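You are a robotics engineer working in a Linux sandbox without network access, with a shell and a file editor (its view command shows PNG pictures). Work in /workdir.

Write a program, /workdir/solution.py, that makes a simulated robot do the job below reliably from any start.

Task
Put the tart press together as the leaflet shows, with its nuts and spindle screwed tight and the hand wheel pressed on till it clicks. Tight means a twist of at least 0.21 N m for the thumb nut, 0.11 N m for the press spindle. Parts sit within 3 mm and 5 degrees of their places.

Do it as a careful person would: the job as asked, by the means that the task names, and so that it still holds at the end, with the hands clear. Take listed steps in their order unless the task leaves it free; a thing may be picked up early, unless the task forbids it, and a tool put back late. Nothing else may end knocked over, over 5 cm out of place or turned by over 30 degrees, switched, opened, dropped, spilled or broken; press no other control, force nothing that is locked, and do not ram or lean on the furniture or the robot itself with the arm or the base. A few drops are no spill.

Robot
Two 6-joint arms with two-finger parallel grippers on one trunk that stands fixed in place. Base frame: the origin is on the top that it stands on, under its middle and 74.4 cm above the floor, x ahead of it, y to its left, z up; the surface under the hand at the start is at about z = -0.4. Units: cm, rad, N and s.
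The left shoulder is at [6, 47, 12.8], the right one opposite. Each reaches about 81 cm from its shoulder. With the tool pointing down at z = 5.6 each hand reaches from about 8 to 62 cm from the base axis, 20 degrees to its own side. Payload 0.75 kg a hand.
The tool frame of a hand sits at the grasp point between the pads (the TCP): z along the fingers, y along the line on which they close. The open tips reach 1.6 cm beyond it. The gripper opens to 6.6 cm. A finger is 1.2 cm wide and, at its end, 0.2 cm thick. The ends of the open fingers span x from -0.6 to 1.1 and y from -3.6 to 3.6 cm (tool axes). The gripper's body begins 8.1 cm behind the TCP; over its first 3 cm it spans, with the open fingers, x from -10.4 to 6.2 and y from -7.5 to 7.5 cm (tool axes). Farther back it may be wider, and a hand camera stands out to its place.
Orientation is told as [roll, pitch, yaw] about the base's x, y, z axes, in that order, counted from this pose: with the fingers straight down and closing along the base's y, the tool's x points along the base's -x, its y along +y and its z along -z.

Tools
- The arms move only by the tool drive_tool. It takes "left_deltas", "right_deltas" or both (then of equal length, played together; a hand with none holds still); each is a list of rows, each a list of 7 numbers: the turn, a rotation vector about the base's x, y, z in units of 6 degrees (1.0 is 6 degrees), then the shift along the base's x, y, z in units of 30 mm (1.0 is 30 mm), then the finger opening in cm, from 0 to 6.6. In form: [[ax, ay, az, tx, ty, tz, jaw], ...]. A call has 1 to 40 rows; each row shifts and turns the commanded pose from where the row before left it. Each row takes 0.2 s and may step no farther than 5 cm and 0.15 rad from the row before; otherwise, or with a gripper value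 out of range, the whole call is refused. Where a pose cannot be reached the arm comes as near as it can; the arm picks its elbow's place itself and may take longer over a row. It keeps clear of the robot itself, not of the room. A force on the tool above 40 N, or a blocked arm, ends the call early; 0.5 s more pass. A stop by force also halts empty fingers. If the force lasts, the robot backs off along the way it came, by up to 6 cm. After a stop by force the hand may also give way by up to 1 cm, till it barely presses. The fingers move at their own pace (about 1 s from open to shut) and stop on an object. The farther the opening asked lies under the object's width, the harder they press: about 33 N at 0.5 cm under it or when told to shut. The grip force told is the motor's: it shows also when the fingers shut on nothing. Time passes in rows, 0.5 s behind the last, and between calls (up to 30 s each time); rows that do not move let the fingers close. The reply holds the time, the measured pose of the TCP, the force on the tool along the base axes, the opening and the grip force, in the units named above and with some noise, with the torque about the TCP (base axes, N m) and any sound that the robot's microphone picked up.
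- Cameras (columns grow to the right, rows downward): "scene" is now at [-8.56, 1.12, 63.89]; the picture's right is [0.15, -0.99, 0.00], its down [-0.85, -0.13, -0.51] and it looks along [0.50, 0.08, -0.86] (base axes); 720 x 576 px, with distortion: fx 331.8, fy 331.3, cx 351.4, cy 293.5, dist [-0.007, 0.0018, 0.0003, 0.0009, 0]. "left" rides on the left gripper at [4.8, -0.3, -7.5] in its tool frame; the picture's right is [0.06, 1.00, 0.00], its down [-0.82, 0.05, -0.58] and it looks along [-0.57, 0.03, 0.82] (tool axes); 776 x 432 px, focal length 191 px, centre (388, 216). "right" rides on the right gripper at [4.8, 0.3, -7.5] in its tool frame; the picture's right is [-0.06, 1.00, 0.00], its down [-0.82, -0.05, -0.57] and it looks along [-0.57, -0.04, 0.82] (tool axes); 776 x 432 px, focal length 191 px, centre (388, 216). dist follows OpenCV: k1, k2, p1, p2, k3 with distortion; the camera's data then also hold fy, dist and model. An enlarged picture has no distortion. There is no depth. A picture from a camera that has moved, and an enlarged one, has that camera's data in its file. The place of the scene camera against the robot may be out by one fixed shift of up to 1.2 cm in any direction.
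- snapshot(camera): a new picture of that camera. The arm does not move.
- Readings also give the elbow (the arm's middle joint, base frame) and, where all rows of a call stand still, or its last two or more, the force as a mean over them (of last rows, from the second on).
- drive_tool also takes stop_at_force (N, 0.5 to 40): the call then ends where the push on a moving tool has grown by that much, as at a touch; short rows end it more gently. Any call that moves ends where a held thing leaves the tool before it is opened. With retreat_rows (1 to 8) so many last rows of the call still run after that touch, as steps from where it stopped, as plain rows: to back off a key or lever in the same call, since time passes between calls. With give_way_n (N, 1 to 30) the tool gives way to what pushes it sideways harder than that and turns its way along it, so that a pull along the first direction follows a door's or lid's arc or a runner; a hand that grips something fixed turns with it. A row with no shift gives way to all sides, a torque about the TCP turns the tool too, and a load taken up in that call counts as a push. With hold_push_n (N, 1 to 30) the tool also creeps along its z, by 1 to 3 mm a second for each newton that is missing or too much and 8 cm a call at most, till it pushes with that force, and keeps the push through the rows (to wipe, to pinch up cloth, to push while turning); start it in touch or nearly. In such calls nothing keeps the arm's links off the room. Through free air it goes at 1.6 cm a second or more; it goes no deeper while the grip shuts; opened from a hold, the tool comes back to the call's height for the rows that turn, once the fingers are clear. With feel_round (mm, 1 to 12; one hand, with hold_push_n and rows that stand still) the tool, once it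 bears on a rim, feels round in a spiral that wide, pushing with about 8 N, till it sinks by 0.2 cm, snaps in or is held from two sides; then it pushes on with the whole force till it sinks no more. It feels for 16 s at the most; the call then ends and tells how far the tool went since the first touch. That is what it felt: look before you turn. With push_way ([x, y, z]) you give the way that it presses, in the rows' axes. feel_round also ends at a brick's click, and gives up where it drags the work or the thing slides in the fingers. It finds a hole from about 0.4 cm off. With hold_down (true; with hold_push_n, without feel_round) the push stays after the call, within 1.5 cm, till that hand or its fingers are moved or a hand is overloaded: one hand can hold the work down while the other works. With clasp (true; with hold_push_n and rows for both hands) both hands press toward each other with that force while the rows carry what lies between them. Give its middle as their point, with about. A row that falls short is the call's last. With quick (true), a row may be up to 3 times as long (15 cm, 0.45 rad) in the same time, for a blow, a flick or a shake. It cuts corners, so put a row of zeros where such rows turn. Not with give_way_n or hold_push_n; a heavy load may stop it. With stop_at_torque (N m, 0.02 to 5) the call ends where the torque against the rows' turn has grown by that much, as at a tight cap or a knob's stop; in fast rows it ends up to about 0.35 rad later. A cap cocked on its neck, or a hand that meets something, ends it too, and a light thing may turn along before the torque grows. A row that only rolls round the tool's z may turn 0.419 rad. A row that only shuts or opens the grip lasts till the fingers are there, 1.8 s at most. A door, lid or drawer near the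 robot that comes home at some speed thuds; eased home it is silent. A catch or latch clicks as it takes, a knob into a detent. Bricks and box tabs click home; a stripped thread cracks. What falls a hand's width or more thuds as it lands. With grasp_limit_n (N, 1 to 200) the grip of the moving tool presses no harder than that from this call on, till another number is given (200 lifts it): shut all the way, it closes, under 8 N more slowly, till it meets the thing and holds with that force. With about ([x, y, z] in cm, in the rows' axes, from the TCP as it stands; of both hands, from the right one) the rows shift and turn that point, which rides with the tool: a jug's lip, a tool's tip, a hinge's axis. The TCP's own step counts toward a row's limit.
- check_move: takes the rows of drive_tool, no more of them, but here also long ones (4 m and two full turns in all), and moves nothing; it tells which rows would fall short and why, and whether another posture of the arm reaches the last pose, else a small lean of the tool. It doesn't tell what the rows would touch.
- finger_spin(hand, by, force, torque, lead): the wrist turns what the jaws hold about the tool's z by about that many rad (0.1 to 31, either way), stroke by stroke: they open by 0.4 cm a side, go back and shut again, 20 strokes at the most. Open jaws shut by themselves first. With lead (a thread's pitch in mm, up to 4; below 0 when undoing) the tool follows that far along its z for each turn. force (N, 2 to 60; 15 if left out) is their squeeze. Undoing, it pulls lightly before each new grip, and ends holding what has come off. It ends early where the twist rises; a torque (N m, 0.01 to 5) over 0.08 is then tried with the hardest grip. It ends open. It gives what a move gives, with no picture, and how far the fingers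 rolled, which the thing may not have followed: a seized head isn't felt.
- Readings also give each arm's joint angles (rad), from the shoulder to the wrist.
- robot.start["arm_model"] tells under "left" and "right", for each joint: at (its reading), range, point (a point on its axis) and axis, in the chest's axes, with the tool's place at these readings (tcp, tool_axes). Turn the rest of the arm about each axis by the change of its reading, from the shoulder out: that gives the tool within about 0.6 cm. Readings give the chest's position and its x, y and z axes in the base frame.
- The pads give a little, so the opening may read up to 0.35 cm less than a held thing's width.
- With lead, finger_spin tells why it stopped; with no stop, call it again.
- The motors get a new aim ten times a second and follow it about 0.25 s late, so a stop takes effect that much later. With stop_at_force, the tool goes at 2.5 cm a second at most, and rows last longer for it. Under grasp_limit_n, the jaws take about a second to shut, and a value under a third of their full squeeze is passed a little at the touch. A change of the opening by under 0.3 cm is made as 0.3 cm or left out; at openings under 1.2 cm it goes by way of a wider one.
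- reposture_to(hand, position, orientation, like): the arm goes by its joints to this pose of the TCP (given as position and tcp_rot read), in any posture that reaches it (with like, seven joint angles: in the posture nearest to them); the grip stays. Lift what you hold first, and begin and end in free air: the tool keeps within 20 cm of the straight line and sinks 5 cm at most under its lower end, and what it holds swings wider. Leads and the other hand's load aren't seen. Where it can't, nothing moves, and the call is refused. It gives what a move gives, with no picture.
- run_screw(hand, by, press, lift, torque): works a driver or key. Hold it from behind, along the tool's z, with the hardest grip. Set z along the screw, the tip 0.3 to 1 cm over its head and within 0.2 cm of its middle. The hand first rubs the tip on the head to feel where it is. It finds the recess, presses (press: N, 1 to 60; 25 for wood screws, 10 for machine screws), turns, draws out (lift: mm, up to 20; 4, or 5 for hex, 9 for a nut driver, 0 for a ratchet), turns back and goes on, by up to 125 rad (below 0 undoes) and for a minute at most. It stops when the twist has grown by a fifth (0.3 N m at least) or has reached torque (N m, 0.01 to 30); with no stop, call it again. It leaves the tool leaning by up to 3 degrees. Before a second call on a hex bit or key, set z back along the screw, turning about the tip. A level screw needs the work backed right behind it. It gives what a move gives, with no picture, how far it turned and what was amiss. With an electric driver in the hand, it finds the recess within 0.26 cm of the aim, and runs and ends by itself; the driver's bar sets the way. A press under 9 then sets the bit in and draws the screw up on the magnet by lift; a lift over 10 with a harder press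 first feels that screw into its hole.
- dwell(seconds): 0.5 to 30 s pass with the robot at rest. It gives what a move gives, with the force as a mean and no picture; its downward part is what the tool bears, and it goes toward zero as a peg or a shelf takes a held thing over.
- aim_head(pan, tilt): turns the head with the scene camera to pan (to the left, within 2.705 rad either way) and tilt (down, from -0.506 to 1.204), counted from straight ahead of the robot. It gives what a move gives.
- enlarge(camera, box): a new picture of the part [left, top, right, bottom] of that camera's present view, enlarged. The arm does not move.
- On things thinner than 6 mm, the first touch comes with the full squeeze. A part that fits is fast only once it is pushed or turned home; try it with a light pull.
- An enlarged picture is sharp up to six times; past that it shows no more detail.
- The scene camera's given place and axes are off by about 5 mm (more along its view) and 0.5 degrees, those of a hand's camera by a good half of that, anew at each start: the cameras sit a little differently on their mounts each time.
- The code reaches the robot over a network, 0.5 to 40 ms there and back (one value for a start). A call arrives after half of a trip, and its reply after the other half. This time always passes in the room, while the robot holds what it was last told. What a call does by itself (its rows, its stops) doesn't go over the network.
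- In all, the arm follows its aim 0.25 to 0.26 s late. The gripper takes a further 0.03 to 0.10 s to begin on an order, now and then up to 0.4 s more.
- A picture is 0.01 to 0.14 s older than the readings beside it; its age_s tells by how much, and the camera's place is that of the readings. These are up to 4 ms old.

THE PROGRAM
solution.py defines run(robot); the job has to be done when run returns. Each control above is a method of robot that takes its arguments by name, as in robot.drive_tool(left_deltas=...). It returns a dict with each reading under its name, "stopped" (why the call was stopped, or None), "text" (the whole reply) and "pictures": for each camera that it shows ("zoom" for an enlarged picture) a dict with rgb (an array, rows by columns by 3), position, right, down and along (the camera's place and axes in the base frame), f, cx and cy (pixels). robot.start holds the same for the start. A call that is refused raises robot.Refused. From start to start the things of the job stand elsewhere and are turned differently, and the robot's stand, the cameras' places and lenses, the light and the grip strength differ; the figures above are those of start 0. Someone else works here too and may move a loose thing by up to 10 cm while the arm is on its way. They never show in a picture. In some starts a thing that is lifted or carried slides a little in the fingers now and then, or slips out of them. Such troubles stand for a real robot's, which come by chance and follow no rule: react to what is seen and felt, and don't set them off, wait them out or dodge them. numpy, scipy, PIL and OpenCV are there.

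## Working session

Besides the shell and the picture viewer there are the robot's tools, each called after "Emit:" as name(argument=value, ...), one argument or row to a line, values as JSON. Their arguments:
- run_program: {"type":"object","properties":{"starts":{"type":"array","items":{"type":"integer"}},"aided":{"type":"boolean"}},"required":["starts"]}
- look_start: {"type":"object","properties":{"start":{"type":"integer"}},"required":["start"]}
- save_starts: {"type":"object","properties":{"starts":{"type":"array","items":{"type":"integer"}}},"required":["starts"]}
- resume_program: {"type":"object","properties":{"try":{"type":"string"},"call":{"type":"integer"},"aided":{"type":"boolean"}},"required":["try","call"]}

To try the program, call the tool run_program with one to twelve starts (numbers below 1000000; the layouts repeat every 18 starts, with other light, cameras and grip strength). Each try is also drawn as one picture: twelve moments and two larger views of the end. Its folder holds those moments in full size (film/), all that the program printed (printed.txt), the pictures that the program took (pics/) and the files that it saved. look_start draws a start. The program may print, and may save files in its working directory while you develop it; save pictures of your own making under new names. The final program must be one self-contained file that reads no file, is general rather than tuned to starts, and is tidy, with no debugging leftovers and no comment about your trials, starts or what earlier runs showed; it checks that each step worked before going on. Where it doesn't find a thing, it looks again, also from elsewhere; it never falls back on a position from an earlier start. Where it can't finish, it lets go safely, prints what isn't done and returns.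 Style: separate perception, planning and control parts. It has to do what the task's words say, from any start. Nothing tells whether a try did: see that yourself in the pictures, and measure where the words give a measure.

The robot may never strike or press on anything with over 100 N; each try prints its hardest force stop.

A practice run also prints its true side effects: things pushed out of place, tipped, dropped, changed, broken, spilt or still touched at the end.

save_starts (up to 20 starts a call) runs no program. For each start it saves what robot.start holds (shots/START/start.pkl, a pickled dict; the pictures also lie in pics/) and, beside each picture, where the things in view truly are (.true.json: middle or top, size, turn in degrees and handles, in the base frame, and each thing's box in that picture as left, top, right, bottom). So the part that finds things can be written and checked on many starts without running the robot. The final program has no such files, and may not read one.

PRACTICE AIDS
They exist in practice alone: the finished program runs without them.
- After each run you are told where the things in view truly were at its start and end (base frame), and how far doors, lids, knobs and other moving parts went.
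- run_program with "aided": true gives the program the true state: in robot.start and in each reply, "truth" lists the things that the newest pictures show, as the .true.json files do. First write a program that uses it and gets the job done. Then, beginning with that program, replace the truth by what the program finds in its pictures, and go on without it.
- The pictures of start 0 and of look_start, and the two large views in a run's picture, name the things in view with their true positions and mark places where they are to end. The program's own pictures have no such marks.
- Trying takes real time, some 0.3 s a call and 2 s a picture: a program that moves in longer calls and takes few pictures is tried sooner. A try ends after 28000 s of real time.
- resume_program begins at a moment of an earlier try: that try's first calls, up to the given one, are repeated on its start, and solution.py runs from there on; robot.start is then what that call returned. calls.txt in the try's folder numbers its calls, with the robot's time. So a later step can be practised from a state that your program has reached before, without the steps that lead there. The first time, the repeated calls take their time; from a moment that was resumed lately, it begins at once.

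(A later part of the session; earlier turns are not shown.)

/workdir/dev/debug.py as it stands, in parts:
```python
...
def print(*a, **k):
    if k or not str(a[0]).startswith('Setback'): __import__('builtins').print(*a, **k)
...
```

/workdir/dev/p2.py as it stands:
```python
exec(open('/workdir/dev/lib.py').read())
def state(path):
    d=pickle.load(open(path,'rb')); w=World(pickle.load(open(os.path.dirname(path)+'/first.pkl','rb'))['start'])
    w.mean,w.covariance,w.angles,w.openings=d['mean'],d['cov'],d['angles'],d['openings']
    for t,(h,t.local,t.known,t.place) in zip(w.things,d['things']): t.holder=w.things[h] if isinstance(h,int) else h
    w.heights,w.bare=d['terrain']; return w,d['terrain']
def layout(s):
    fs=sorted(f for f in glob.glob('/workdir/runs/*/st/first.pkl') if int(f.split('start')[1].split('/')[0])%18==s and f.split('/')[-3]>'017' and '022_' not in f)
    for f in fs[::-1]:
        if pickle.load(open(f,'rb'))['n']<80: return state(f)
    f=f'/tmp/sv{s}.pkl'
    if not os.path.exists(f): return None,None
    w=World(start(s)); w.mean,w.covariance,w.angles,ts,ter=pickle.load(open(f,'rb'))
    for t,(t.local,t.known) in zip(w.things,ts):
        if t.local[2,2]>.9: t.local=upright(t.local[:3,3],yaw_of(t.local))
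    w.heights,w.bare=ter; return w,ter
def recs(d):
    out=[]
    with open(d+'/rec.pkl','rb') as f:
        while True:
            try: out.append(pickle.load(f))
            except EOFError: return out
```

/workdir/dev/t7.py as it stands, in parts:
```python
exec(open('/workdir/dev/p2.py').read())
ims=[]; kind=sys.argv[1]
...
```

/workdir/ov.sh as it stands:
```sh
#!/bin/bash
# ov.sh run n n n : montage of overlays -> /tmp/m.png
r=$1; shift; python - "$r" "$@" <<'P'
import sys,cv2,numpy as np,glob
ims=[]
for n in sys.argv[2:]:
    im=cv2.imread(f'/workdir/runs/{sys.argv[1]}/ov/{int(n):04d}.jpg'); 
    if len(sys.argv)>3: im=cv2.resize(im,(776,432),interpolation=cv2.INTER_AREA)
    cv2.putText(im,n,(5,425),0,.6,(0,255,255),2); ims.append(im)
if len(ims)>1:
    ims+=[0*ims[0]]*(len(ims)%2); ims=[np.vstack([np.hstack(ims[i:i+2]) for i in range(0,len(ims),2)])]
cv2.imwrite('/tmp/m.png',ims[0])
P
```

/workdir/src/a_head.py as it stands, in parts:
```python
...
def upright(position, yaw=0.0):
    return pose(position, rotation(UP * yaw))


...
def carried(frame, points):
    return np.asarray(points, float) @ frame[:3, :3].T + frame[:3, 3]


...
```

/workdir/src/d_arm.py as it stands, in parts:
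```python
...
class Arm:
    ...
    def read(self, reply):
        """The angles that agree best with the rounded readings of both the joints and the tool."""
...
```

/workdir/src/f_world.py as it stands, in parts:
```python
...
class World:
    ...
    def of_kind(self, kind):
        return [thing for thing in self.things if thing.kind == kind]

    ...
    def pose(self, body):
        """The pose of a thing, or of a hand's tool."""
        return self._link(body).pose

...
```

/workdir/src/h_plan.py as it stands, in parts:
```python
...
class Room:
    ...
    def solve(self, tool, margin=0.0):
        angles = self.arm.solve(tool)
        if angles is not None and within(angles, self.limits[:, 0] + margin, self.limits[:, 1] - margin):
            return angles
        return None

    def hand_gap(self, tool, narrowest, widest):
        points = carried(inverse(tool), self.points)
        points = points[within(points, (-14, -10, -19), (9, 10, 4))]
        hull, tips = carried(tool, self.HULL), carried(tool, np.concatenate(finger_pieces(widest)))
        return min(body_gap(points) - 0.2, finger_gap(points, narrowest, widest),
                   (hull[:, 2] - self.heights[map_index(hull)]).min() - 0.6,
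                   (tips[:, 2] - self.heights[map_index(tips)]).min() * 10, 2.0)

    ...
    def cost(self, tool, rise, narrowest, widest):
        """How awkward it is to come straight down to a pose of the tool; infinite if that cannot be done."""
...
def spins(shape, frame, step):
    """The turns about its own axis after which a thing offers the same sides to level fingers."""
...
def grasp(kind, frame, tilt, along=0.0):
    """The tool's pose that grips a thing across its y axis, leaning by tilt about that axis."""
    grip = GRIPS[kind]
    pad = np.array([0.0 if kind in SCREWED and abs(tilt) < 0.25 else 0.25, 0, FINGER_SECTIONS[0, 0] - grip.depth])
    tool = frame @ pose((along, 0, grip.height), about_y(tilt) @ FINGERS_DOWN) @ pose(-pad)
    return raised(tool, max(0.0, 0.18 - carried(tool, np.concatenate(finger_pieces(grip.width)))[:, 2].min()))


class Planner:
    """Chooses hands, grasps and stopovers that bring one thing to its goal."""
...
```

```bash
cd /workdir; cat src/g_detect.py
```

```text
# ======================================================================
# Perception: finding things and free room on the table
# ======================================================================

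FINE_SHIFTS = np.mgrid[-4:5, -4:5, :1].reshape(3, -1).T * 0.17


def map_index(points):
    cells = np.clip(np.rint(points[..., :2] - MAP_LOW).astype(int), 0, np.array(MAP_SIZE) - 1)
    return cells[..., 0], cells[..., 1]


def morphed(mask, operation, radius):
    return cv2.morphologyEx(mask.astype(np.uint8), operation, disc(radius)) > 0


def within(points, low, high):
    return ((points[..., :len(low)] >= low) & (points[..., :len(low)] <= high)).all(-1)


@functools.lru_cache(maxsize=None)
def sketch(shape, direction):
    """A few of the edges that a shape shows from afar."""
    eye = 50 * unit(np.array(direction) + 0.01)
    edges = shape.edges(eye, 0.35 + 0.08 * shape.bound)
    return edges[~shape.hides(edges[:, :3] + 0.05 * edges[:, 6:9], eye)]


class Find:
    def __init__(self, kind, frame, score):
        self.kind, self.pose, self.score = kind, frame, score
        self.skin = carried(frame, SHAPES[kind].skin)

    def overlaps(self, skin):
        near = cKDTree(skin).query(self.skin, distance_upper_bound=0.6)[0] < 0.6
        return near.sum() > 0.25 * min(len(skin), len(self.skin))


class View:
    """A picture in which things are looked for on the table: first by colour, then by their edges."""

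    GOOD_SCORE = 0.6

    def __init__(self, world, picture):
        self.world, self.picture = world, picture
        self.layers = functools.lru_cache(picture.edge_layers)
        self._refresh()
        logs = np.log(cv2.GaussianBlur(picture.rgb, (0, 0), 1.2).astype(np.float32) + 10)
        red, green, blue = cv2.split(logs - self._table_tone(logs))
        light, warm, tint = (red + green + blue) / 3, red - blue, np.abs(red + blue - 2 * green)
        shade = np.clip(-light, 0, 1)
        contrast = cv2.morphologyEx(light, cv2.MORPH_GRADIENT, disc(3))
        plain = (warm > -1.1) & (tint < 0.45) & (light > -1.3)
        pale = plain & ((warm < -0.07) | (light > 0.15))
        self.masks = {
            "green": (red - green < -0.3) & (green - blue > -0.45) & (green > -1.3),
            "blue": (green - blue < -0.35) & (warm < -0.75) & (blue > -0.6),
            "yellow": (green - blue > 0.4) & (red - green < 0.7) & (red > -1.2),
            "red": red - green > 0.55,
            "dark": np.maximum(red, green) < -0.5,
            "brown": (warm > -0.1) & (light < -0.15) | (warm > 0.12),
            "pale": pale,
            "metal": pale | plain & (contrast > 0.2) & (warm < 0.25),
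            "printed": morphed(contrast > 0.3, cv2.MORPH_DILATE, 8),
            "table": (light > -0.75) & (light < 0.25) & (warm > -0.15) & (warm < 0.13 + 1.1 * shade)
            & (tint < 0.09 + 0.3 * shade) & (contrast < 0.25),
            "foreign": (contrast > 0.3) | (tint > 0.4) | (light < -0.9)}

    def _refresh(self):
        """Takes up what the world has learnt about the camera and the things in view."""
        self.back = inverse(self.world.camera(self.picture))
        self.projection = np.r_[np.c_[self.picture.focal * np.eye(2), self.picture.centre], [UP]] @ self.back[:3]
        self.free = np.pad((~self.taken(0.3) & (self.picture.covered == 0))[2:-2, 2:-2], 2)

    def _flat_cells(self, points):
        if not points.size:
            return np.zeros(points.shape[:-1], int)
        pixels = cv2.perspectiveTransform(points.reshape(-1, 1, 3).astype(np.float32), self.projection)
        column, row = (np.clip(pixels[..., i] + 0.5, 0, self.picture.size[i] - 1).astype(np.int32) for i in (0, 1))
        return (row * int(self.picture.size[0]) + column).reshape(points.shape[:-1])

    def cells(self, points):
        seen = carried(self.back, points)
        row, column, shown = self.picture.cells(self.picture.pixels(seen))
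        return row, column, shown & (seen[..., 2] > 2.5)

    def _table_tone(self, logs):
        """The colour of the bare table at each pixel, followed outward from the middle of the work place."""
        row, column, shown = self.cells(MAP_CELLS)
        colours = cv2.blur(logs, (5, 5))[row, column]
        inner = shown & within(MAP_CELLS, (0, -30), (50, 55))
        if inner.sum() < 50:
            return np.median(logs, (0, 1))
        tone = np.broadcast_to(np.median(colours[inner], 0), colours.shape)
        for _ in range(12):
            off = colours - tone
            light = off.mean(2, keepdims=True)
            weights = inner * np.exp(-(light[..., 0] / 0.25) ** 2 - (((off - light) / 0.06) ** 2).sum(2))
            sums = cv2.GaussianBlur(np.dstack([colours * weights[..., None], weights]), (0, 0), 4)
            tone = (sums[..., :3] + 1e-4 * tone) / (sums[..., 3:] + 1e-4)
            inner = shown & morphed(morphed(weights > 0.3, cv2.MORPH_OPEN, 1), cv2.MORPH_DILATE, 6)
        ground = np.array([[0, 1, MAP_LOW[0]], [1, 0, MAP_LOW[1]], [0, 0, 0], [0, 0, 1]])
        return cv2.warpPerspective(tone.astype(np.float32), self.projection @ ground,
                                   tuple(map(int, self.picture.size)), borderMode=cv2.BORDER_REPLICATE)

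    def taken(self, margin):
        """The pixels that show known things."""
        mask = np.zeros(self.picture.rgb.shape[:2], np.uint8)
        for thing in self.world.known():
            frame = self.back @ self.world.pose(thing)
            for solid in thing.shape.solids:
                points = carried(frame, solid.skin(2.0))
                points = points[points[:, 2] > 2.5]
                if len(points):
                    hull = cv2.convexHull(self.picture.pixels(points).astype(np.int32))
                    cv2.fillConvexPoly(mask, hull, 1)
                    cv2.polylines(mask, [hull], True, 1, 1 + int(2 * margin * self.picture.focal / points[:, 2].mean()))
        return mask > 0

    def find(self, things, rests_of, low=(-12, -60), high=(80, 95)):
        """The poses of as many of the things as are found between two corners, in the rests that rests_of gives."""
        self._refresh()
        finds = [find for kind in dict.fromkeys(thing.kind for thing in things) for rest in rests_of(kind)
                 for find in self._candidates(kind, rest, low, high)
                 if find.score > self.GOOD_SCORE - 0.05 * (kind == "spindle")]
        skins, found = [carried(self.world.pose(thing), thing.shape.skin) for thing in self.world.known()], {}
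        for find in sorted(finds, key=lambda find: -find.score):
            waiting = [thing for thing in things if thing.kind == find.kind and thing not in found]
            if waiting and not any(find.overlaps(skin) for skin in skins):
                found[waiting[0]] = find
                skins.append(find.skin)
        return found

    def _share(self, points, mask):
        cells = self._flat_cells(points)
        shown = self.free.take(cells)
        return (mask.take(cells) & shown).sum(-1) / np.maximum(shown.sum(-1), 0.3 * points.shape[-2])

    def _candidates(self, kind, rest, low, high):
        shape, mask = SHAPES[kind], self.masks[COLOURS[kind]]
        step, yaws, tipped = 0.5 + 0.01 * shape.bound, np.zeros(1), abs(rest[2, 2]) < 0.99
        if kind == "leaflet":
            yaws, low, high = np.arange(-0.3, 0.31, 0.03), (35, -20), (75, 60)
        elif tipped or not shape.round:
            yaws = np.arange(0, np.pi * (1 + tipped), 0.7 / shape.bound)
        probes = carried(rest, shape.skin[np.random.default_rng(0).permutation(len(shape.skin))[:24]])
        middle = carried(rest, shape.middle)
        inside, outside = probes - 0.25 * unit(probes - middle), probes + 3.5 * unit((probes - middle) * (1, 3, 0))
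        row, column, shown = self.cells(MAP_CELLS + middle)
        coloured = morphed(mask & self.free, cv2.MORPH_OPEN, 3)[row, column] & shown
        places = np.mgrid[low[0]:high[0]:step, low[1]:high[1]:step, :1].reshape(3, -1).T
        places = places[morphed(coloured, cv2.MORPH_DILATE, 1 + int(shape.bound / 2))[map_index(places)]]
        tries = []
        for yaw in yaws:
            turn = about_z(yaw).T
            kept = places[self._share(places[:, None] + inside[:6] @ turn, mask) > 0.3]
            shares = (self._share(kept[:, None] + inside @ turn, mask)
                      - 0.6 * self._share(kept[:, None] + outside @ turn, mask) * (kind != "leaflet"))
            kept, shares = kept[shares > 0.33], shares[shares > 0.33]
            patches = np.floor(kept[:, :2] / 30) @ (1, 100)
            for patch in np.unique(patches):
                chosen = np.flatnonzero(patches == patch)
                chosen = chosen[np.argsort(-shares[chosen])[:800]]
                group, centre = kept[chosen], kept[chosen].mean(0)
                scores = (self._edge_scores(shape, upright(centre, yaw) @ rest, group - centre, [0], 5)[0]
                          + 0.4 * shares[chosen])
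                for _ in range(4):
                    best = np.argmax(scores)
                    tries.append((scores[best], upright(group[best], yaw) @ rest))
                    scores = scores - 9 * (np.linalg.norm(group - group[best], axis=1) < 2)
        turns, finer = np.array([0, -0.25, 0.25, -0.5, 0.5])[:1 + 4 * (len(yaws) > 1)] / shape.bound, []
        for _, frame in sorted(tries, key=lambda entry: -entry[0])[:10 + len(yaws)]:
            scores = self._edge_scores(shape, frame, FINE_SHIFTS, turns, 2)
            turn, shift = np.unravel_index(np.argmax(scores), scores.shape)
            finer.append((scores.max(), pose(frame[:3, 3] + FINE_SHIFTS[shift], about_z(turns[turn]) @ frame[:3, :3])))
        for _, frame in sorted(finer, key=lambda entry: -entry[0])[:7]:
            frame, score = self._settle(shape, frame)
            colour, table = (self._share(carried(frame @ inverse(rest), points), self.masks[name])
                             for points, name in ((inside, COLOURS[kind]), (outside, "table")))
            yield Find(kind, frame, score - 0.6 * max(0.65 - colour, 0) - 0.2 * max(0.5 - table, 0))

    def _edge_scores(self, shape, frame, shifts, turns, slack):
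        """For each turn and shift of a pose: how many of the shape's edges have their like nearby."""
        edges = sketch(shape, tuple(np.rint(4 * unit(inverse(self.back @ frame)[:3, 3]))))
        layer = layer_of(Outline(self.picture, self.back @ frame, edges).normals)
        points = np.array([edges[:, :3] @ (about_z(turn) @ frame[:3, :3]).T for turn in turns]) + frame[:3, 3]
        cells = self._flat_cells(points.astype(np.float32)[:, None] + shifts.astype(np.float32)[:, None])
        values = np.where(self.free.take(cells), self.layers(slack).take(cells + layer * self.free.size), 90)
        return values @ edges[:, 9] / edges[:, 9].sum() / 255

    def _settle(self, shape, frame):
        """Slides a shape on the table till its edges fit.  Gives its pose and how well they do."""
        height, score = frame[2, 3], 0.0
        for doubts in ((2.0, 1.6, 1.2), (0.9, 0.6, 0.4, 0.2)):
            edges, share = self.world.shown_edges(self.picture, shape, frame, most=200)
            if edges[:, 9].sum() < 8:
                return frame, 0.0
            outline = Outline(self.picture, self.back @ frame, edges)
            outline.probe(self.picture, 2 * doubts[0] + 2)
            ways = np.diag([0, 0, 0, 0, 0, 0, 0.6])
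            ways[:6, :6] = np.kron(np.eye(2), frame[:3, :3].T) * (1, 1, 0.04 * shape.bound, 0.01, 0.01, 0.2)
            change = np.zeros(7)
            for doubt in doubts:
                stiffness, force, _ = outline.pull(ways @ change, doubt)
                change += np.linalg.solve(ways.T @ stiffness @ ways + np.eye(7), ways.T @ force - change)
            change = ways @ change
            frame = nudged(frame, change[:6])
            row, column, _ = self.picture.cells(outline.pixels + outline.flow @ change[:6])
            aligned = np.average(self.layers(1)[layer_of(outline.normals), row, column], weights=outline.weights) / 255
            score = (outline.clearness(change) + aligned) / 2 - 0.4 * max(0.6 - share, 0)
        ray = frame[:3, 3] - inverse(self.back)[:3, 3]
        return shifted(frame, ray * (height - frame[2, 3]) / ray[2]), score + 0.008 * min(shape.bound, 15)

    def terrain(self):
        """For each cell of the map: how high anything foreign may stand there, and whether it is bare table."""
        self._refresh()
        row, column, shown = self.cells(MAP_CELLS)
        taken = self.taken(1.0)[row, column]
        bare = morphed(self.masks["table"], cv2.MORPH_ERODE, 2)[row, column] & shown & ~taken
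        labels = cv2.connectedComponents(morphed(bare, cv2.MORPH_OPEN, 1).astype(np.uint8), connectivity=4)[1]
        table = (labels > 0) & np.isin(labels, labels[within(MAP_CELLS, (5, -30), (45, 55))])
        places = np.concatenate([MAP_CELLS[table]] + [carried(self.world.pose(thing), thing.shape.skin) + 4
                                                     for thing in self.world.known()])
        axes = self.world.pose(self.world.of_kind("leaflet")[0])[:3, :2]
        outside = (MAP_CELLS @ axes - (places @ axes).max(0)).max(2)
        own = np.any([within(MAP_CELLS, arm.shoulder[:2] - 14, arm.shoulder[:2] + 14)
                      for arm in self.world.arms.values()], 0)
        open_ground = shown & ~taken & ~own & (MAP_CELLS[..., 0] > 8) & (outside < -5)
        foreign = morphed(self.masks["foreign"], cv2.MORPH_DILATE, 4)[row, column] & open_ground
        rising = morphed(morphed(foreign, cv2.MORPH_CLOSE, 3) & open_ground & ~table, cv2.MORPH_OPEN, 1)
        heights, eye = 100.0 * (outside > 1), inverse(self.back)[:3, 3]
        for height in range(1, 28):
            heights[rising] = height
            rising &= ~table[map_index(eye + (MAP_CELLS - eye) * eye[2] / (eye[2] - height))]
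        inside = cv2.fillConvexPoly(np.zeros(MAP_SIZE, np.uint8), cv2.convexHull(np.argwhere(table)[:, ::-1].copy()), 1)
        return heights, (inside > 0) & (heights == 0) & (table | taken)
```

```bash
cd /workdir; cat runs/02[1-9]_*/log.txt runs/030*/log.txt | grep '  look' | awk '{ if (NF>16) print $(NF-7), $(NF-6)}' | sort | awk '{a[$1]=a[$1]" "$2; n[$1]++} END{for(k in a){split(a[k],v," "); print k, n[k], v[1],v[2],v[3],v[4],v[5],v[6],"med",v[int(n[k]/2)+1]}}'; ./ov.sh 030_start29 9; ls runs/030_start29/st | sort -n | tail -3
```

```text
spindle 24 0.86 0.87 0.88 0.88 0.88 0.88 med 0.89
tin 107 0.90 0.94 0.94 0.94 0.95 0.95 med 0.96
wheel 5 0.92 0.92 0.93 0.93 0.93  med 0.93
nut 97 0.49 0.60 0.64 0.68 0.75 0.79 med 0.90
base 2 0.88 0.89     med 0.89
punch 34 0.77 0.78 0.80 0.80 0.80 0.81 med 0.86
die 34 0.82 0.82 0.82 0.83 0.84 0.84 med 0.88
plate 10 0.83 0.84 0.84 0.85 0.85 0.86 med 0.86
bush 22 0.82 0.83 0.83 0.83 0.85 0.86 med 0.88
bridge 10 0.82 0.85 0.85 0.89 0.89 0.89 med 0.89
spring 26 0.88 0.89 0.91 0.91 0.91 0.91 med 0.93
peg 91 0.07 0.80 0.80 0.82 0.82 0.82 med 0.88
bar 10 0.85 0.85 0.86 0.87 0.87 0.89 med 0.89
1243.pkl
1244.pkl
1245.pkl
```

View /tmp/m.png

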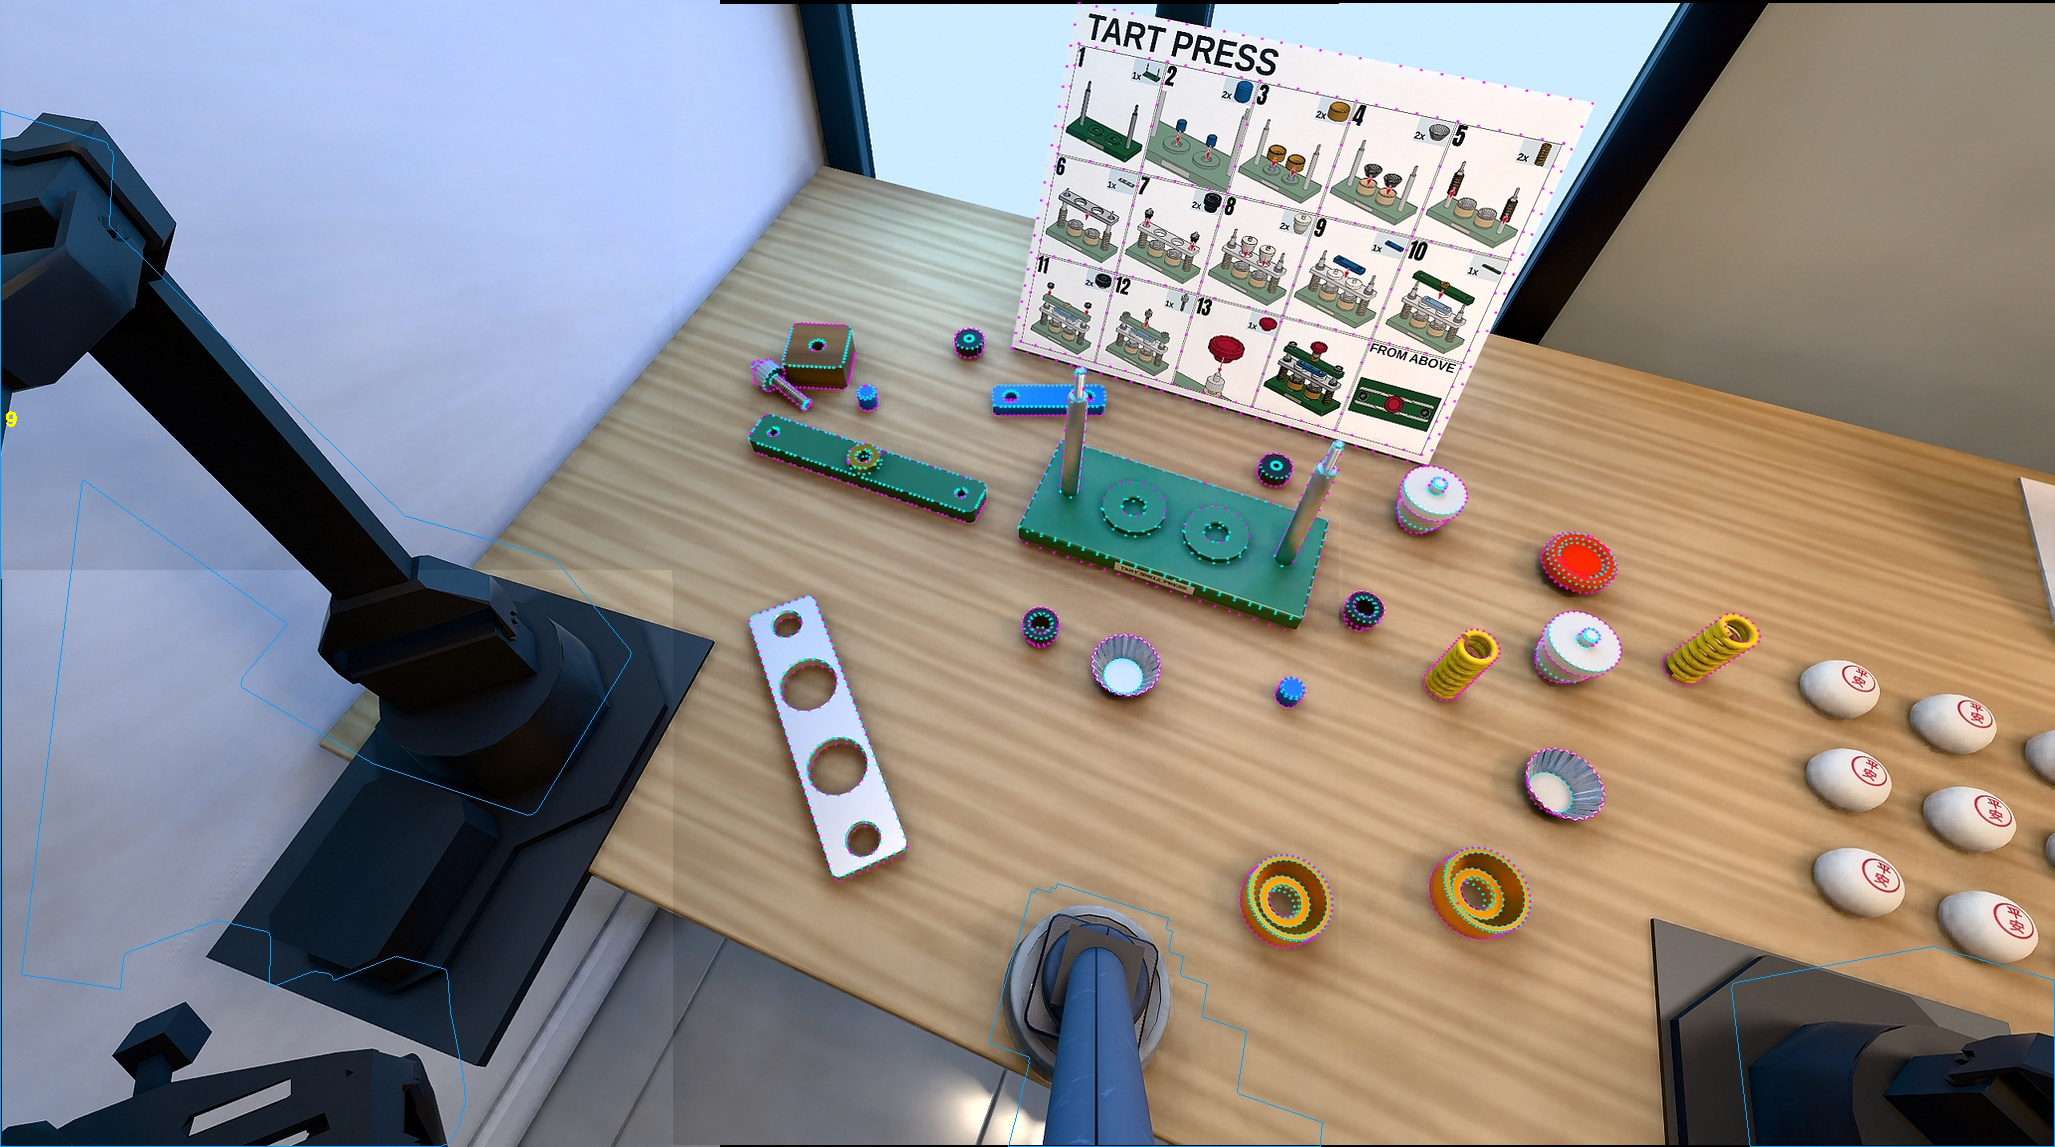

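```bash
cd /workdir; cat > /tmp/a.py <<'E'
exec(open('/workdir/dev/p2.py').read())
w,_=state('runs/030_start29/st/1243.pkl')
sp=w.of_kind('spindle')[0]; F=w.pose(sp); P=Planner(w,sp); R=P.rooms['left']
print(F[:3,2:].T, w.pose(w.block)[:3,3], 'gap to block',cKDTree(carried(w.pose(w.block),w.block.shape.skin)).query(carried(F,sp.shape.skin))[0].min())
for tilt in (36,45,54,63,72,81,90,100,120):
  row=[]
  for sg in (1,-1):
    for spin in spins(sp.shape,F,.17):
        T=grasp('spindle',F@upright((0,0,0),spin),np.radians(sg*tilt))
        if T[2,2]<-.5 and R.solve(T) is not None: row.append((round(R.hand_gap(T,2.78,4.08),2),round(R.hand_gap(T,2.78,3.5),2),round(R.cost(T,3.5,2.78,3.5),1)))
  print(tilt,str(row).replace('np.float64',''))
for s in range(18):
    w,_=layout(s)
    if w is None: print(s,None); continue
    sp=w.of_kind('spindle')[0]; F=w.pose(sp)
    print(s,F[:2,3].round(),round(np.degrees(np.arctan2(F[1,2],F[0,2]))),w.pose(w.block)[:2,3].round(),round(cKDTree(carried(w.pose(w.block),w.block.shape.skin)).query(carried(F,sp.shape.skin))[0].min(),1),[t.kind for t in w.things if not t.known])
E
python /tmp/a.py
```

```text
[[ 0.36  0.91  0.2 ]
 [44.44 39.48  0.47]] [50.23 40.47  0.  ] gap to block 0.6181821576103643
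36 [((-87.7), (-87.7), inf), ((-0.15), (-0.15), inf), ((-88.29), (-88.29), inf), ((-0.68), (-0.1), inf), ((-89.08), (-89.08), inf), ((-99.39), (-99.39), inf), ((-99.75), (-99.75), inf), ((-99.75), (-99.75), inf), ((-99.9), (-99.9), inf), ((-99.9), (-99.9), inf)]
45 [((-0.39), (-0.2), inf), ((-0.47), (-0.3), inf), ((-0.24), (-0.23), inf), ((-0.68), (-0.47), inf), ((-87.2), (-87.2), inf), ((-96.96), (-96.96), inf), ((-97.37), (-97.37), inf), ((-97.37), (-97.37), inf), ((-97.65), (-97.65), inf), ((-97.65), (-97.65), inf)]
54 [((-0.54), (-0.26), inf), ((-0.64), (-0.47), inf), ((-0.4), (-0.27), inf), ((-0.84), (-0.65), inf), ((-0.68), (-0.13), inf), ((-94.59), (-94.59), inf), ((-94.61), (-94.61), inf), ((-95.04), (-95.04), inf), ((-94.64), (-94.64), inf), ((-95.48), (-95.48), inf)]
63 [((-0.57), (-0.49), inf), ((-0.67), (-0.66), inf), ((-0.56), (-0.31), inf), ((-0.91), (-0.69), inf), ((-0.68), (-0.23), inf), ((-92.32), (-92.32), inf), ((-91.97), (-91.97), inf), ((-92.83), (-92.83), inf), ((-89.49), (-89.49), inf), ((-93.43), (-93.43), inf)]
72 [((-0.59), (-0.53), inf), ((-0.68), (-0.66), inf), ((-0.63), (-0.34), inf), ((-0.94), (-0.77), inf), ((-0.46), (-0.36), inf), ((-0.59), (-0.53), inf), ((-0.68), (-0.66), inf), ((-88.63), (-88.63), inf), ((-0.94), (-0.67), inf), ((-91.54), (-91.54), inf)]
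81 [((-0.59), (-0.53), inf), ((-0.8), (-0.65), inf), ((-0.64), (-0.35), inf), ((-0.94), (-0.81), inf), ((-0.49), (-0.49), inf), ((-0.59), (-0.53), inf), ((-0.67), (-0.65), inf), ((-0.64), (-0.35), inf), ((-0.94), (-0.81), inf), ((-0.38), (-0.38), inf)]
90 [((-0.6), (-0.6), inf), ((-0.9), (-0.66), inf), ((-0.65), (-0.36), inf), ((-0.94), (-0.81), inf), ((-0.68), (-0.53), inf), ((-0.57), (-0.53), inf), ((-0.85), (-0.66), inf), ((-0.65), (-0.36), inf), ((-0.95), (-0.8), inf), ((-0.68), (-0.5), inf)]
100 [((-0.73), (-0.67), inf), ((-0.9), (-0.67), inf), ((-0.65), (-0.41), inf), ((-0.98), (-0.94), inf), ((-0.68), (-0.53), inf), ((-0.68), (-0.67), inf), ((-0.9), (-0.66), inf), ((-0.65), (-0.36), inf), ((-0.97), (-0.74), inf), ((-0.68), (-0.52), inf)]
120 [((-0.77), (-0.77), inf), ((-1.0), (-0.88), inf), ((-0.68), (-0.64), inf), ((-1.3), (-1.17), inf), ((-0.68), (-0.54), inf), ((-0.75), (-0.69), inf), ((-0.98), (-0.88), inf), ((-0.57), (-0.48), inf), ((-1.14), (-0.95), inf), ((-0.68), (-0.51), inf)]
0 [42. 56.] 19 [47. 48.] 4.5 []
1 [41. 46.] 88 [39. 41.] 2.4 []
2 [49. 51.] -28 [41. 48.] 4.5 []
3 None
4 [60. 56.] 83 [44. 72.] 14.7 []
5 [11. 32.] -25 [43. 42.] 24.5 []
6 [53. 46.] -133 [40. 44.] 5.1 []
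7 [ 8. 30.] 156 [38. 46.] 29.9 []
8 [56. 37.] 51 [42. 43.] 10.7 []
9 [50. 24.] -60 [49. 39.] 11.9 []
10 None
11 [44. 39.] 69 [50. 40.] 0.6 []
12 [48. 16.] -71 [42. 43.] 24.4 []
13 [45. 46.] -67 [49. 58.] 8.4 []
14 None
15 None
16 [40. 37.] -13 [40. 46.] 6.2 []
17 None
```

```bash
cd /workdir; cp -r src bak/src030; cat dev/ed.py; grep -h '!' runs/0[12]*/log.txt runs/030*/log.txt | cut -d' ' -f2- | cut -c1-110 | sed 's/[0-9.]\+/N/g' | sort | uniq -c | sort -rn | head -8; for k in peg die bush nut; do echo; echo $k; cat runs/02[1-9]_*/log.txt runs/030*/log.txt | awk -v k=$k '/ take /{on=($3==k)} on&&/desc.*to (-0.60|0.15|-0.70)/{printf "%s%s/%s ", ($5=="-0.70"?"P":""), $7, $NF}' | tr -d ']' | cut -c1-700; done
```

```text
def sub(path, a, b):
    path = path if '/' in path else __import__('glob').glob('/workdir/src/' + path + '_*.py')[0]
    s = open(path).read(); assert s.count(a) == 1, (path, a, s.count(a)); open(path, 'w').write(s.replace(a, b))
def between(path, a, b, new):
    """replace from the start of a up to (not including) b"""
    path = path if '/' in path else __import__('glob').glob('/workdir/src/' + path + '_*.py')[0]
    s = open(path).read(); assert s.count(a) == 1, (path, a, s.count(a)); i = s.index(a); j = s.index(b, i + 1) if b else len(s)
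    open(path, 'w').write(s[:i] + new + s[j:])
     13 ! enlarge {'camera': 'left', 'box': [N, N, N, N]} None {'N times; it has an f, cx and cy of its own'
      6 ! snapshot {'camera': 'left'} None {'taken': ''} taken
      3 ! finger_spin {'hand': 'left', 'by': N, 'lead': N, 'torque': N} None {'fingers rolled': N, 'strokes
      3 ! drive_tool {} stopped in row N (left hand): the force on the tool passed its limit at N N (the readings are
      1 ! finger_spin {'hand': 'left', 'by': N, 'lead': N, 'torque': N} the arm has no room for the strokes {'f
      1 ! enlarge {'camera': 'left', 'box': [N, N, N, N]} None {'N times; it has an f, cx and cy of its own': 
      1 ! enlarge {'camera': 'left', 'box': [N, N, N, N]} None {'N times; it has an f, cx and cy of its own
      1 ! drive_tool {} stopped in row N (right hand): the held thing left the tool; the commanded pose is now the mea

peg
0.11/16.8 0.10/18.4 0.16/16.6 0.12/11.2 0.36/15.3 -0.03/16.5 0.51/13.4 0.22/16.3 0.24/32.2 0.42/12.1 -0.06/35.1 0.06/12.9 0.06/33.6 0.33/13.0 0.33/33.6 0.46/16.1 0.31/34.2 0.43/21.4 0.42/34.6 0.51/26.2 0.28/11.7 0.11/32.2 0.01/14.8 -0.03/32.3 0.15/11.2 0.16/32.8 

die
0.27/11.3 -0.52/15.7 -0.26/12.1 -0.28/18.8 -0.05/11.6 -0.53/20.3 0.76/14.8 -0.62/18.5 -0.14/12.3 -0.55/18.0 0.00/12.3 -0.74/13.5 

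bush
0.53/11.8 0.05/34.1 P0.73/34.6 0.95/-1.1 0.07/33.0 P0.94/33.0 0.46/12.2 -0.10/33.0 0.43/12.5 0.16/34.3 

nut
0.67/13.8 0.72/15.5 0.80/11.8 0.59/12.2 0.49/13.4 0.58/14.3 0.69/15.8 
```

```bash
cd /workdir; grep -H 'stopped in row' runs/0[12]*/log.txt runs/030*/log.txt | grep '!' | cut -c1-120; f=$(grep -l 'held thing left' runs/0*/log.txt); grep -B8 -A14 -m1 'held thing left' $f | cut -c1-170
```

```text
runs/017_start0/log.txt:187|259 ! drive_tool {} stopped in row 6 (right hand): the held thing left the tool; the command
runs/021_start2/log.txt:34|72 ! drive_tool {} stopped in row 3 (left hand): the force on the tool passed its limit at 49
runs/022_start3/log.txt:32|56 ! drive_tool {} stopped in row 10 (left hand): the arm was blocked (arm near the robot's b
runs/022_start6/log.txt:70|102 ! drive_tool {} stopped in row 3 (left hand): the force on the tool passed its limit at 4
runs/023_start4/log.txt:808|1009 ! drive_tool {'stop_at_torque': 0.12} stopped in row 3 (left hand): the torque grew by 
runs/026_start9/log.txt:42|77 ! drive_tool {} stopped in row 7 (left hand): the force on the tool passed its limit at 40
runs/028_start9/log.txt:51|85 ! drive_tool {} stopped in row 2 (left hand): the held thing left the tool; the commanded 
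runs/017_start0/log.txt-172|232   desc 15 to -0.60 got -0.45 [-1.0 1.1 1.9 1.7 -0.2] [0.8 -1.2 28.4]
runs/017_start0/log.txt-176|235   look tool [0.1 -0.0 0.0 -0.0 -0.0 -0.1] base 0.88 [-0.1 -0.1 -0.0] die 0.87 [0.6 0.6 4.5 1.7 -3.2 0.0]
runs/017_start0/log.txt-176|235 put die on base [-38.1 -0.1 28.0 -0.1 -1.4 30.0]
runs/017_start0/log.txt-176|235 STEP die 3.7
runs/017_start0/log.txt-176|235 take die right cost 0.4 [255.8 -153.3 24.2 0.0 0.0 -111.7] [1.0 0.3 2.0 -0.0 0.9 -0.2]
runs/017_start0/log.txt-179|250   look tool [0.4 -0.5 -0.1 -0.0 0.0 -0.0] base 0.00 [0.0 0.0 -0.0] die 0.90 [0.1 0.3 0.0 0.0 0.1 0.0]
runs/017_start0/log.txt-184|255   desc 5 to 0.00 got 0.05 [0.1 0.0 -0.2 -0.0 0.3] [1.0 0.9 5.3]
runs/017_start0/log.txt-186|257   took 5.53 23.1
runs/017_start0/log.txt:187|259 ! drive_tool {} stopped in row 6 (right hand): the held thing left the tool; the commanded pose is now the measured one {} 
runs/017_start0/log.txt-187|259 SETBACK the right arm was stopped in row 6 (right hand): the held thing left the tool; the commanded pose is now the measured one
runs/017_start0/log.txt-188|261 FORGET die [254.9 -156.0 32.9 0.4 0.5 -0.0]
runs/017_start0/log.txt-198|268 detect scene missing [] new die[25.3 -15.8]
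runs/017_start0/log.txt-198|268 detect scene missing [] new
runs/017_start0/log.txt-198|268 take die right cost 0.4 [254.1 -155.6 24.2 0.0 0.0 -111.9] [1.0 0.3 2.0 -0.0 0.9 -0.2]
runs/017_start0/log.txt-200|276   look tool [0.1 -0.1 -0.1 0.0 0.0 0.0] base 0.00 [-0.0 0.0 -0.0] die 0.91 [-0.1 -0.2 0.1 0.1 0.1 -0.0]
runs/017_start0/log.txt-203|280   desc 3 to 0.00 got -0.04 [2.7 2.9 1.3 -0.6 0.0] [-6.7 -8.2 2.4]
runs/017_start0/log.txt-205|281   took 5.50 22.4
runs/017_start0/log.txt-207|283   look tool [-0.0 0.2 -0.2 0.1 -0.1 0.0] base 0.88 [-0.0 0.0 -0.0] die 0.88 [0.0 0.0 -0.1 0.0 -0.4 -0.1]
runs/017_start0/log.txt-209|286   look tool [0.5 -0.3 -0.0 0.0 0.1 0.1] base 0.00 [-0.0 0.0 -0.0] die 0.88 [-0.0 0.0 -0.0 0.1 0.1 0.1]
runs/017_start0/log.txt-215|292   desc 6 to 0.60 got 0.59 [0.4 -0.9 -0.2 0.2 -0.0] [-0.8 1.8 1.7]
runs/017_start0/log.txt-219|296   desc 4 to -0.60 got -0.03 [0.3 -2.0 -0.6 0.3 -0.1] [-1.0 4.6 10.9]
runs/017_start0/log.txt-223|300   look tool [-0.0 0.4 -0.1 0.0 -0.0 -0.0] base 0.00 [0.1 -0.0 0.0] die 0.89 [-0.1 -0.1 0.8 -0.9 0.5 0.0]
runs/017_start0/log.txt-223|300 put die None [139.6 -8.1 0.4 0.0 0.4 9.8]
--
runs/028_start9/log.txt-43|77 up [-0.0 0.2 0.0] [0.1 0.0 0.3] 5.41 [3.4, -4.9, -9.2] [-0.42, -0.26, 0.14] [  1 -44  -8   0  18   9]
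runs/028_start9/log.txt-44|78 up [-0.0 0.2 0.0] [0.1 0.0 0.4] 5.41 [6.4, -8.4, -12.7] [-0.45, -0.42, 0.16] [  1 -46 -12   0  25  10]
runs/028_start9/log.txt-45|79 up [-0.1 0.2 0.0] [0.1 0.0 0.5] 5.41 [4.0, -6.1, -17.0] [-0.47, -0.47, 0.19] [  1 -49 -16   0  31  12]
runs/028_start9/log.txt-46|80 up [-0.4 0.8 0.7] [0.3 0.2 0.8] 5.41 [3.3, -5.7, -17.9] [-0.55, -0.43, 0.15] [  1 -51 -19   0  32  17]
runs/028_start9/log.txt-47|81 up [-1.3 1.7 1.6] [0.6 0.5 0.8] 5.41 [0.6, -2.0, -18.5] [-0.52, -0.39, 0.17] [  1 -53 -20   0  28  18]
runs/028_start9/log.txt-48|82 up [-1.9 2.4 2.7] [0.9 0.7 0.8] 5.41 [-1.0, 1.0, -20.9] [-0.46, -0.39, 0.15] [  1 -56 -21   0  24  18]
runs/028_start9/log.txt-49|83 slide [-1.9 2.4 2.7] [0.9 0.7 0.8] 5.41 [18.6, -23.4, -14.3] [0.05, 0.22, 0.21] [ -2 -69   3   1  14  14]
runs/028_start9/log.txt-50|84 slide [-3.0 3.7 3.9] [0.5 0.4 0.8] 5.41 [24.5, -28.0, -13.1] [0.05, 0.18, 0.17] [ -5 -69   5   0  20  12]
runs/028_start9/log.txt:51|85 ! drive_tool {} stopped in row 2 (left hand): the held thing left the tool; the commanded pose is now the measured one {} 
runs/028_start9/log.txt-51|85 SETBACK the left arm was stopped in row 2 (left hand): the held thing left the tool; the commanded pose is now the measured one
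runs/028_start9/log.txt-51|85 Traceback (most recent call last):
runs/028_start9/log.txt-  File "solution.py", line 2260, in run
runs/028_start9/log.txt-    if RESUME: (globals().get('experiment') or Fitter.assemble)(restore(Spy(robot), RESUME))
runs/028_start9/log.txt-               ~~~~~~~~~~~~~~~~~~~~~~~~~~~~~~~~~~~~~~~~~~~~~~~~^^^^^^^^^^^^^^^^^^^^^^^^^^^^^
runs/028_start9/log.txt-  File "solution.py", line 2285, in experiment
runs/028_start9/log.txt-    hand.nudge((-0.34, 0.2, 0)); st('slide')
runs/028_start9/log.txt-    ~~~~~~~~~~^^^^^^^^^^^^^^^^^
runs/028_start9/log.txt-  File "solution.py", line 1685, in nudge
runs/028_start9/log.txt-    self.send([self._shifted_aim(shift, turn)] * 2)
runs/028_start9/log.txt-    ~~~~~~~~~^^^^^^^^^^^^^^^^^^^^^^^^^^^^^^^^^^^^^^
runs/028_start9/log.txt-  File "solution.py", line 1634, in send
runs/028_start9/log.txt-    raise Setback(f"the {self.name} arm was {stopped}")
runs/028_start9/log.txt-<run_path>.Setback: the left arm was stopped in row 2 (left hand): the held thing left the tool; the commanded pose is now the measured one
```

```bash
cd /workdir; sed -n 1,114p src/a_head.py | grep -v '^$' | head -100
```

```text
"""Puts the tart press together as its leaflet shows.
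Lengths are in cm, angles in rad.  A pose is a 4 x 4 matrix.
"""
import collections
import contextlib
import functools
import itertools
import cv2
import numpy as np
from scipy.spatial import cKDTree
from scipy.spatial.transform import Rotation
cv2.setNumThreads(1)
HANDS = ("left", "right")
UP = np.array([0.0, 0.0, 1.0])
FINGERS_DOWN = np.diag([-1.0, 1.0, -1.0])
class Setback(Exception):
    """A step has not worked."""
# ======================================================================
# Geometry
# ======================================================================
def unit(v):
    return v / np.maximum(np.linalg.norm(v, axis=-1, keepdims=True), 1e-12)
def rotation(vector):
    return cv2.Rodrigues(np.array(vector, float))[0]
def rotation_vector(matrix):
    return Rotation.from_matrix(matrix).as_rotvec()
def turn_between(a, b):
    """The shortest rotation that takes direction a to direction b."""
    axis = np.cross(a, b)
    return rotation(unit(axis) * np.arctan2(np.linalg.norm(axis), np.dot(a, b)))
def angle_between(a, b):
    return float(np.arctan2(np.linalg.norm(np.cross(a, b)), np.dot(a, b)))
def wrapped(angle, period=2 * np.pi):
    return (angle + period / 2) % period - period / 2
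def pose(position=(0, 0, 0), axes=None):
    result = np.eye(4)
    result[:3, 3] = position
    if axes is not None:
        result[:3, :3] = axes
    return result
def upright(position, yaw=0.0):
    return pose(position, rotation(UP * yaw))
def yaw_of(frame):
    return float(np.arctan2(frame[1, 0], frame[0, 0]))
def inverse(frame):
    return pose(-frame[:3, :3].T @ frame[:3, 3], frame[:3, :3].T)
def carried(frame, points):
    return np.asarray(points, float) @ frame[:3, :3].T + frame[:3, 3]
def shifted(frame, shift):
    return pose(frame[:3, 3] + shift, frame[:3, :3])
def raised(frame, height):
    return shifted(frame, UP * height)
def nudged(frame, twist):
    """The frame, shifted by twist[:3] and turned by twist[3:] in its own axes."""
    return frame @ pose(twist[:3], rotation(twist[3:]))
def twist_between(a, b):
    """The twist that nudges frame a into frame b."""
    step = inverse(a) @ b
    return np.r_[step[:3, 3], rotation_vector(step[:3, :3])]
def adjoint(frame):
    """Takes a twist from the frame's axes to those of its parent."""
    result = np.zeros((6, 6))
    result[:3, :3] = result[3:, 3:] = frame[:3, :3]
    result[:3, 3:] = np.cross(frame[:3, 3], frame[:3, :3].T).T
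    return result
def turned_about(frame, point, turn):
    return pose(point + turn @ (frame[:3, 3] - point), turn @ frame[:3, :3])
def flat_distance(a, b):
    return float(np.hypot(a[0] - b[0], a[1] - b[1]))
```

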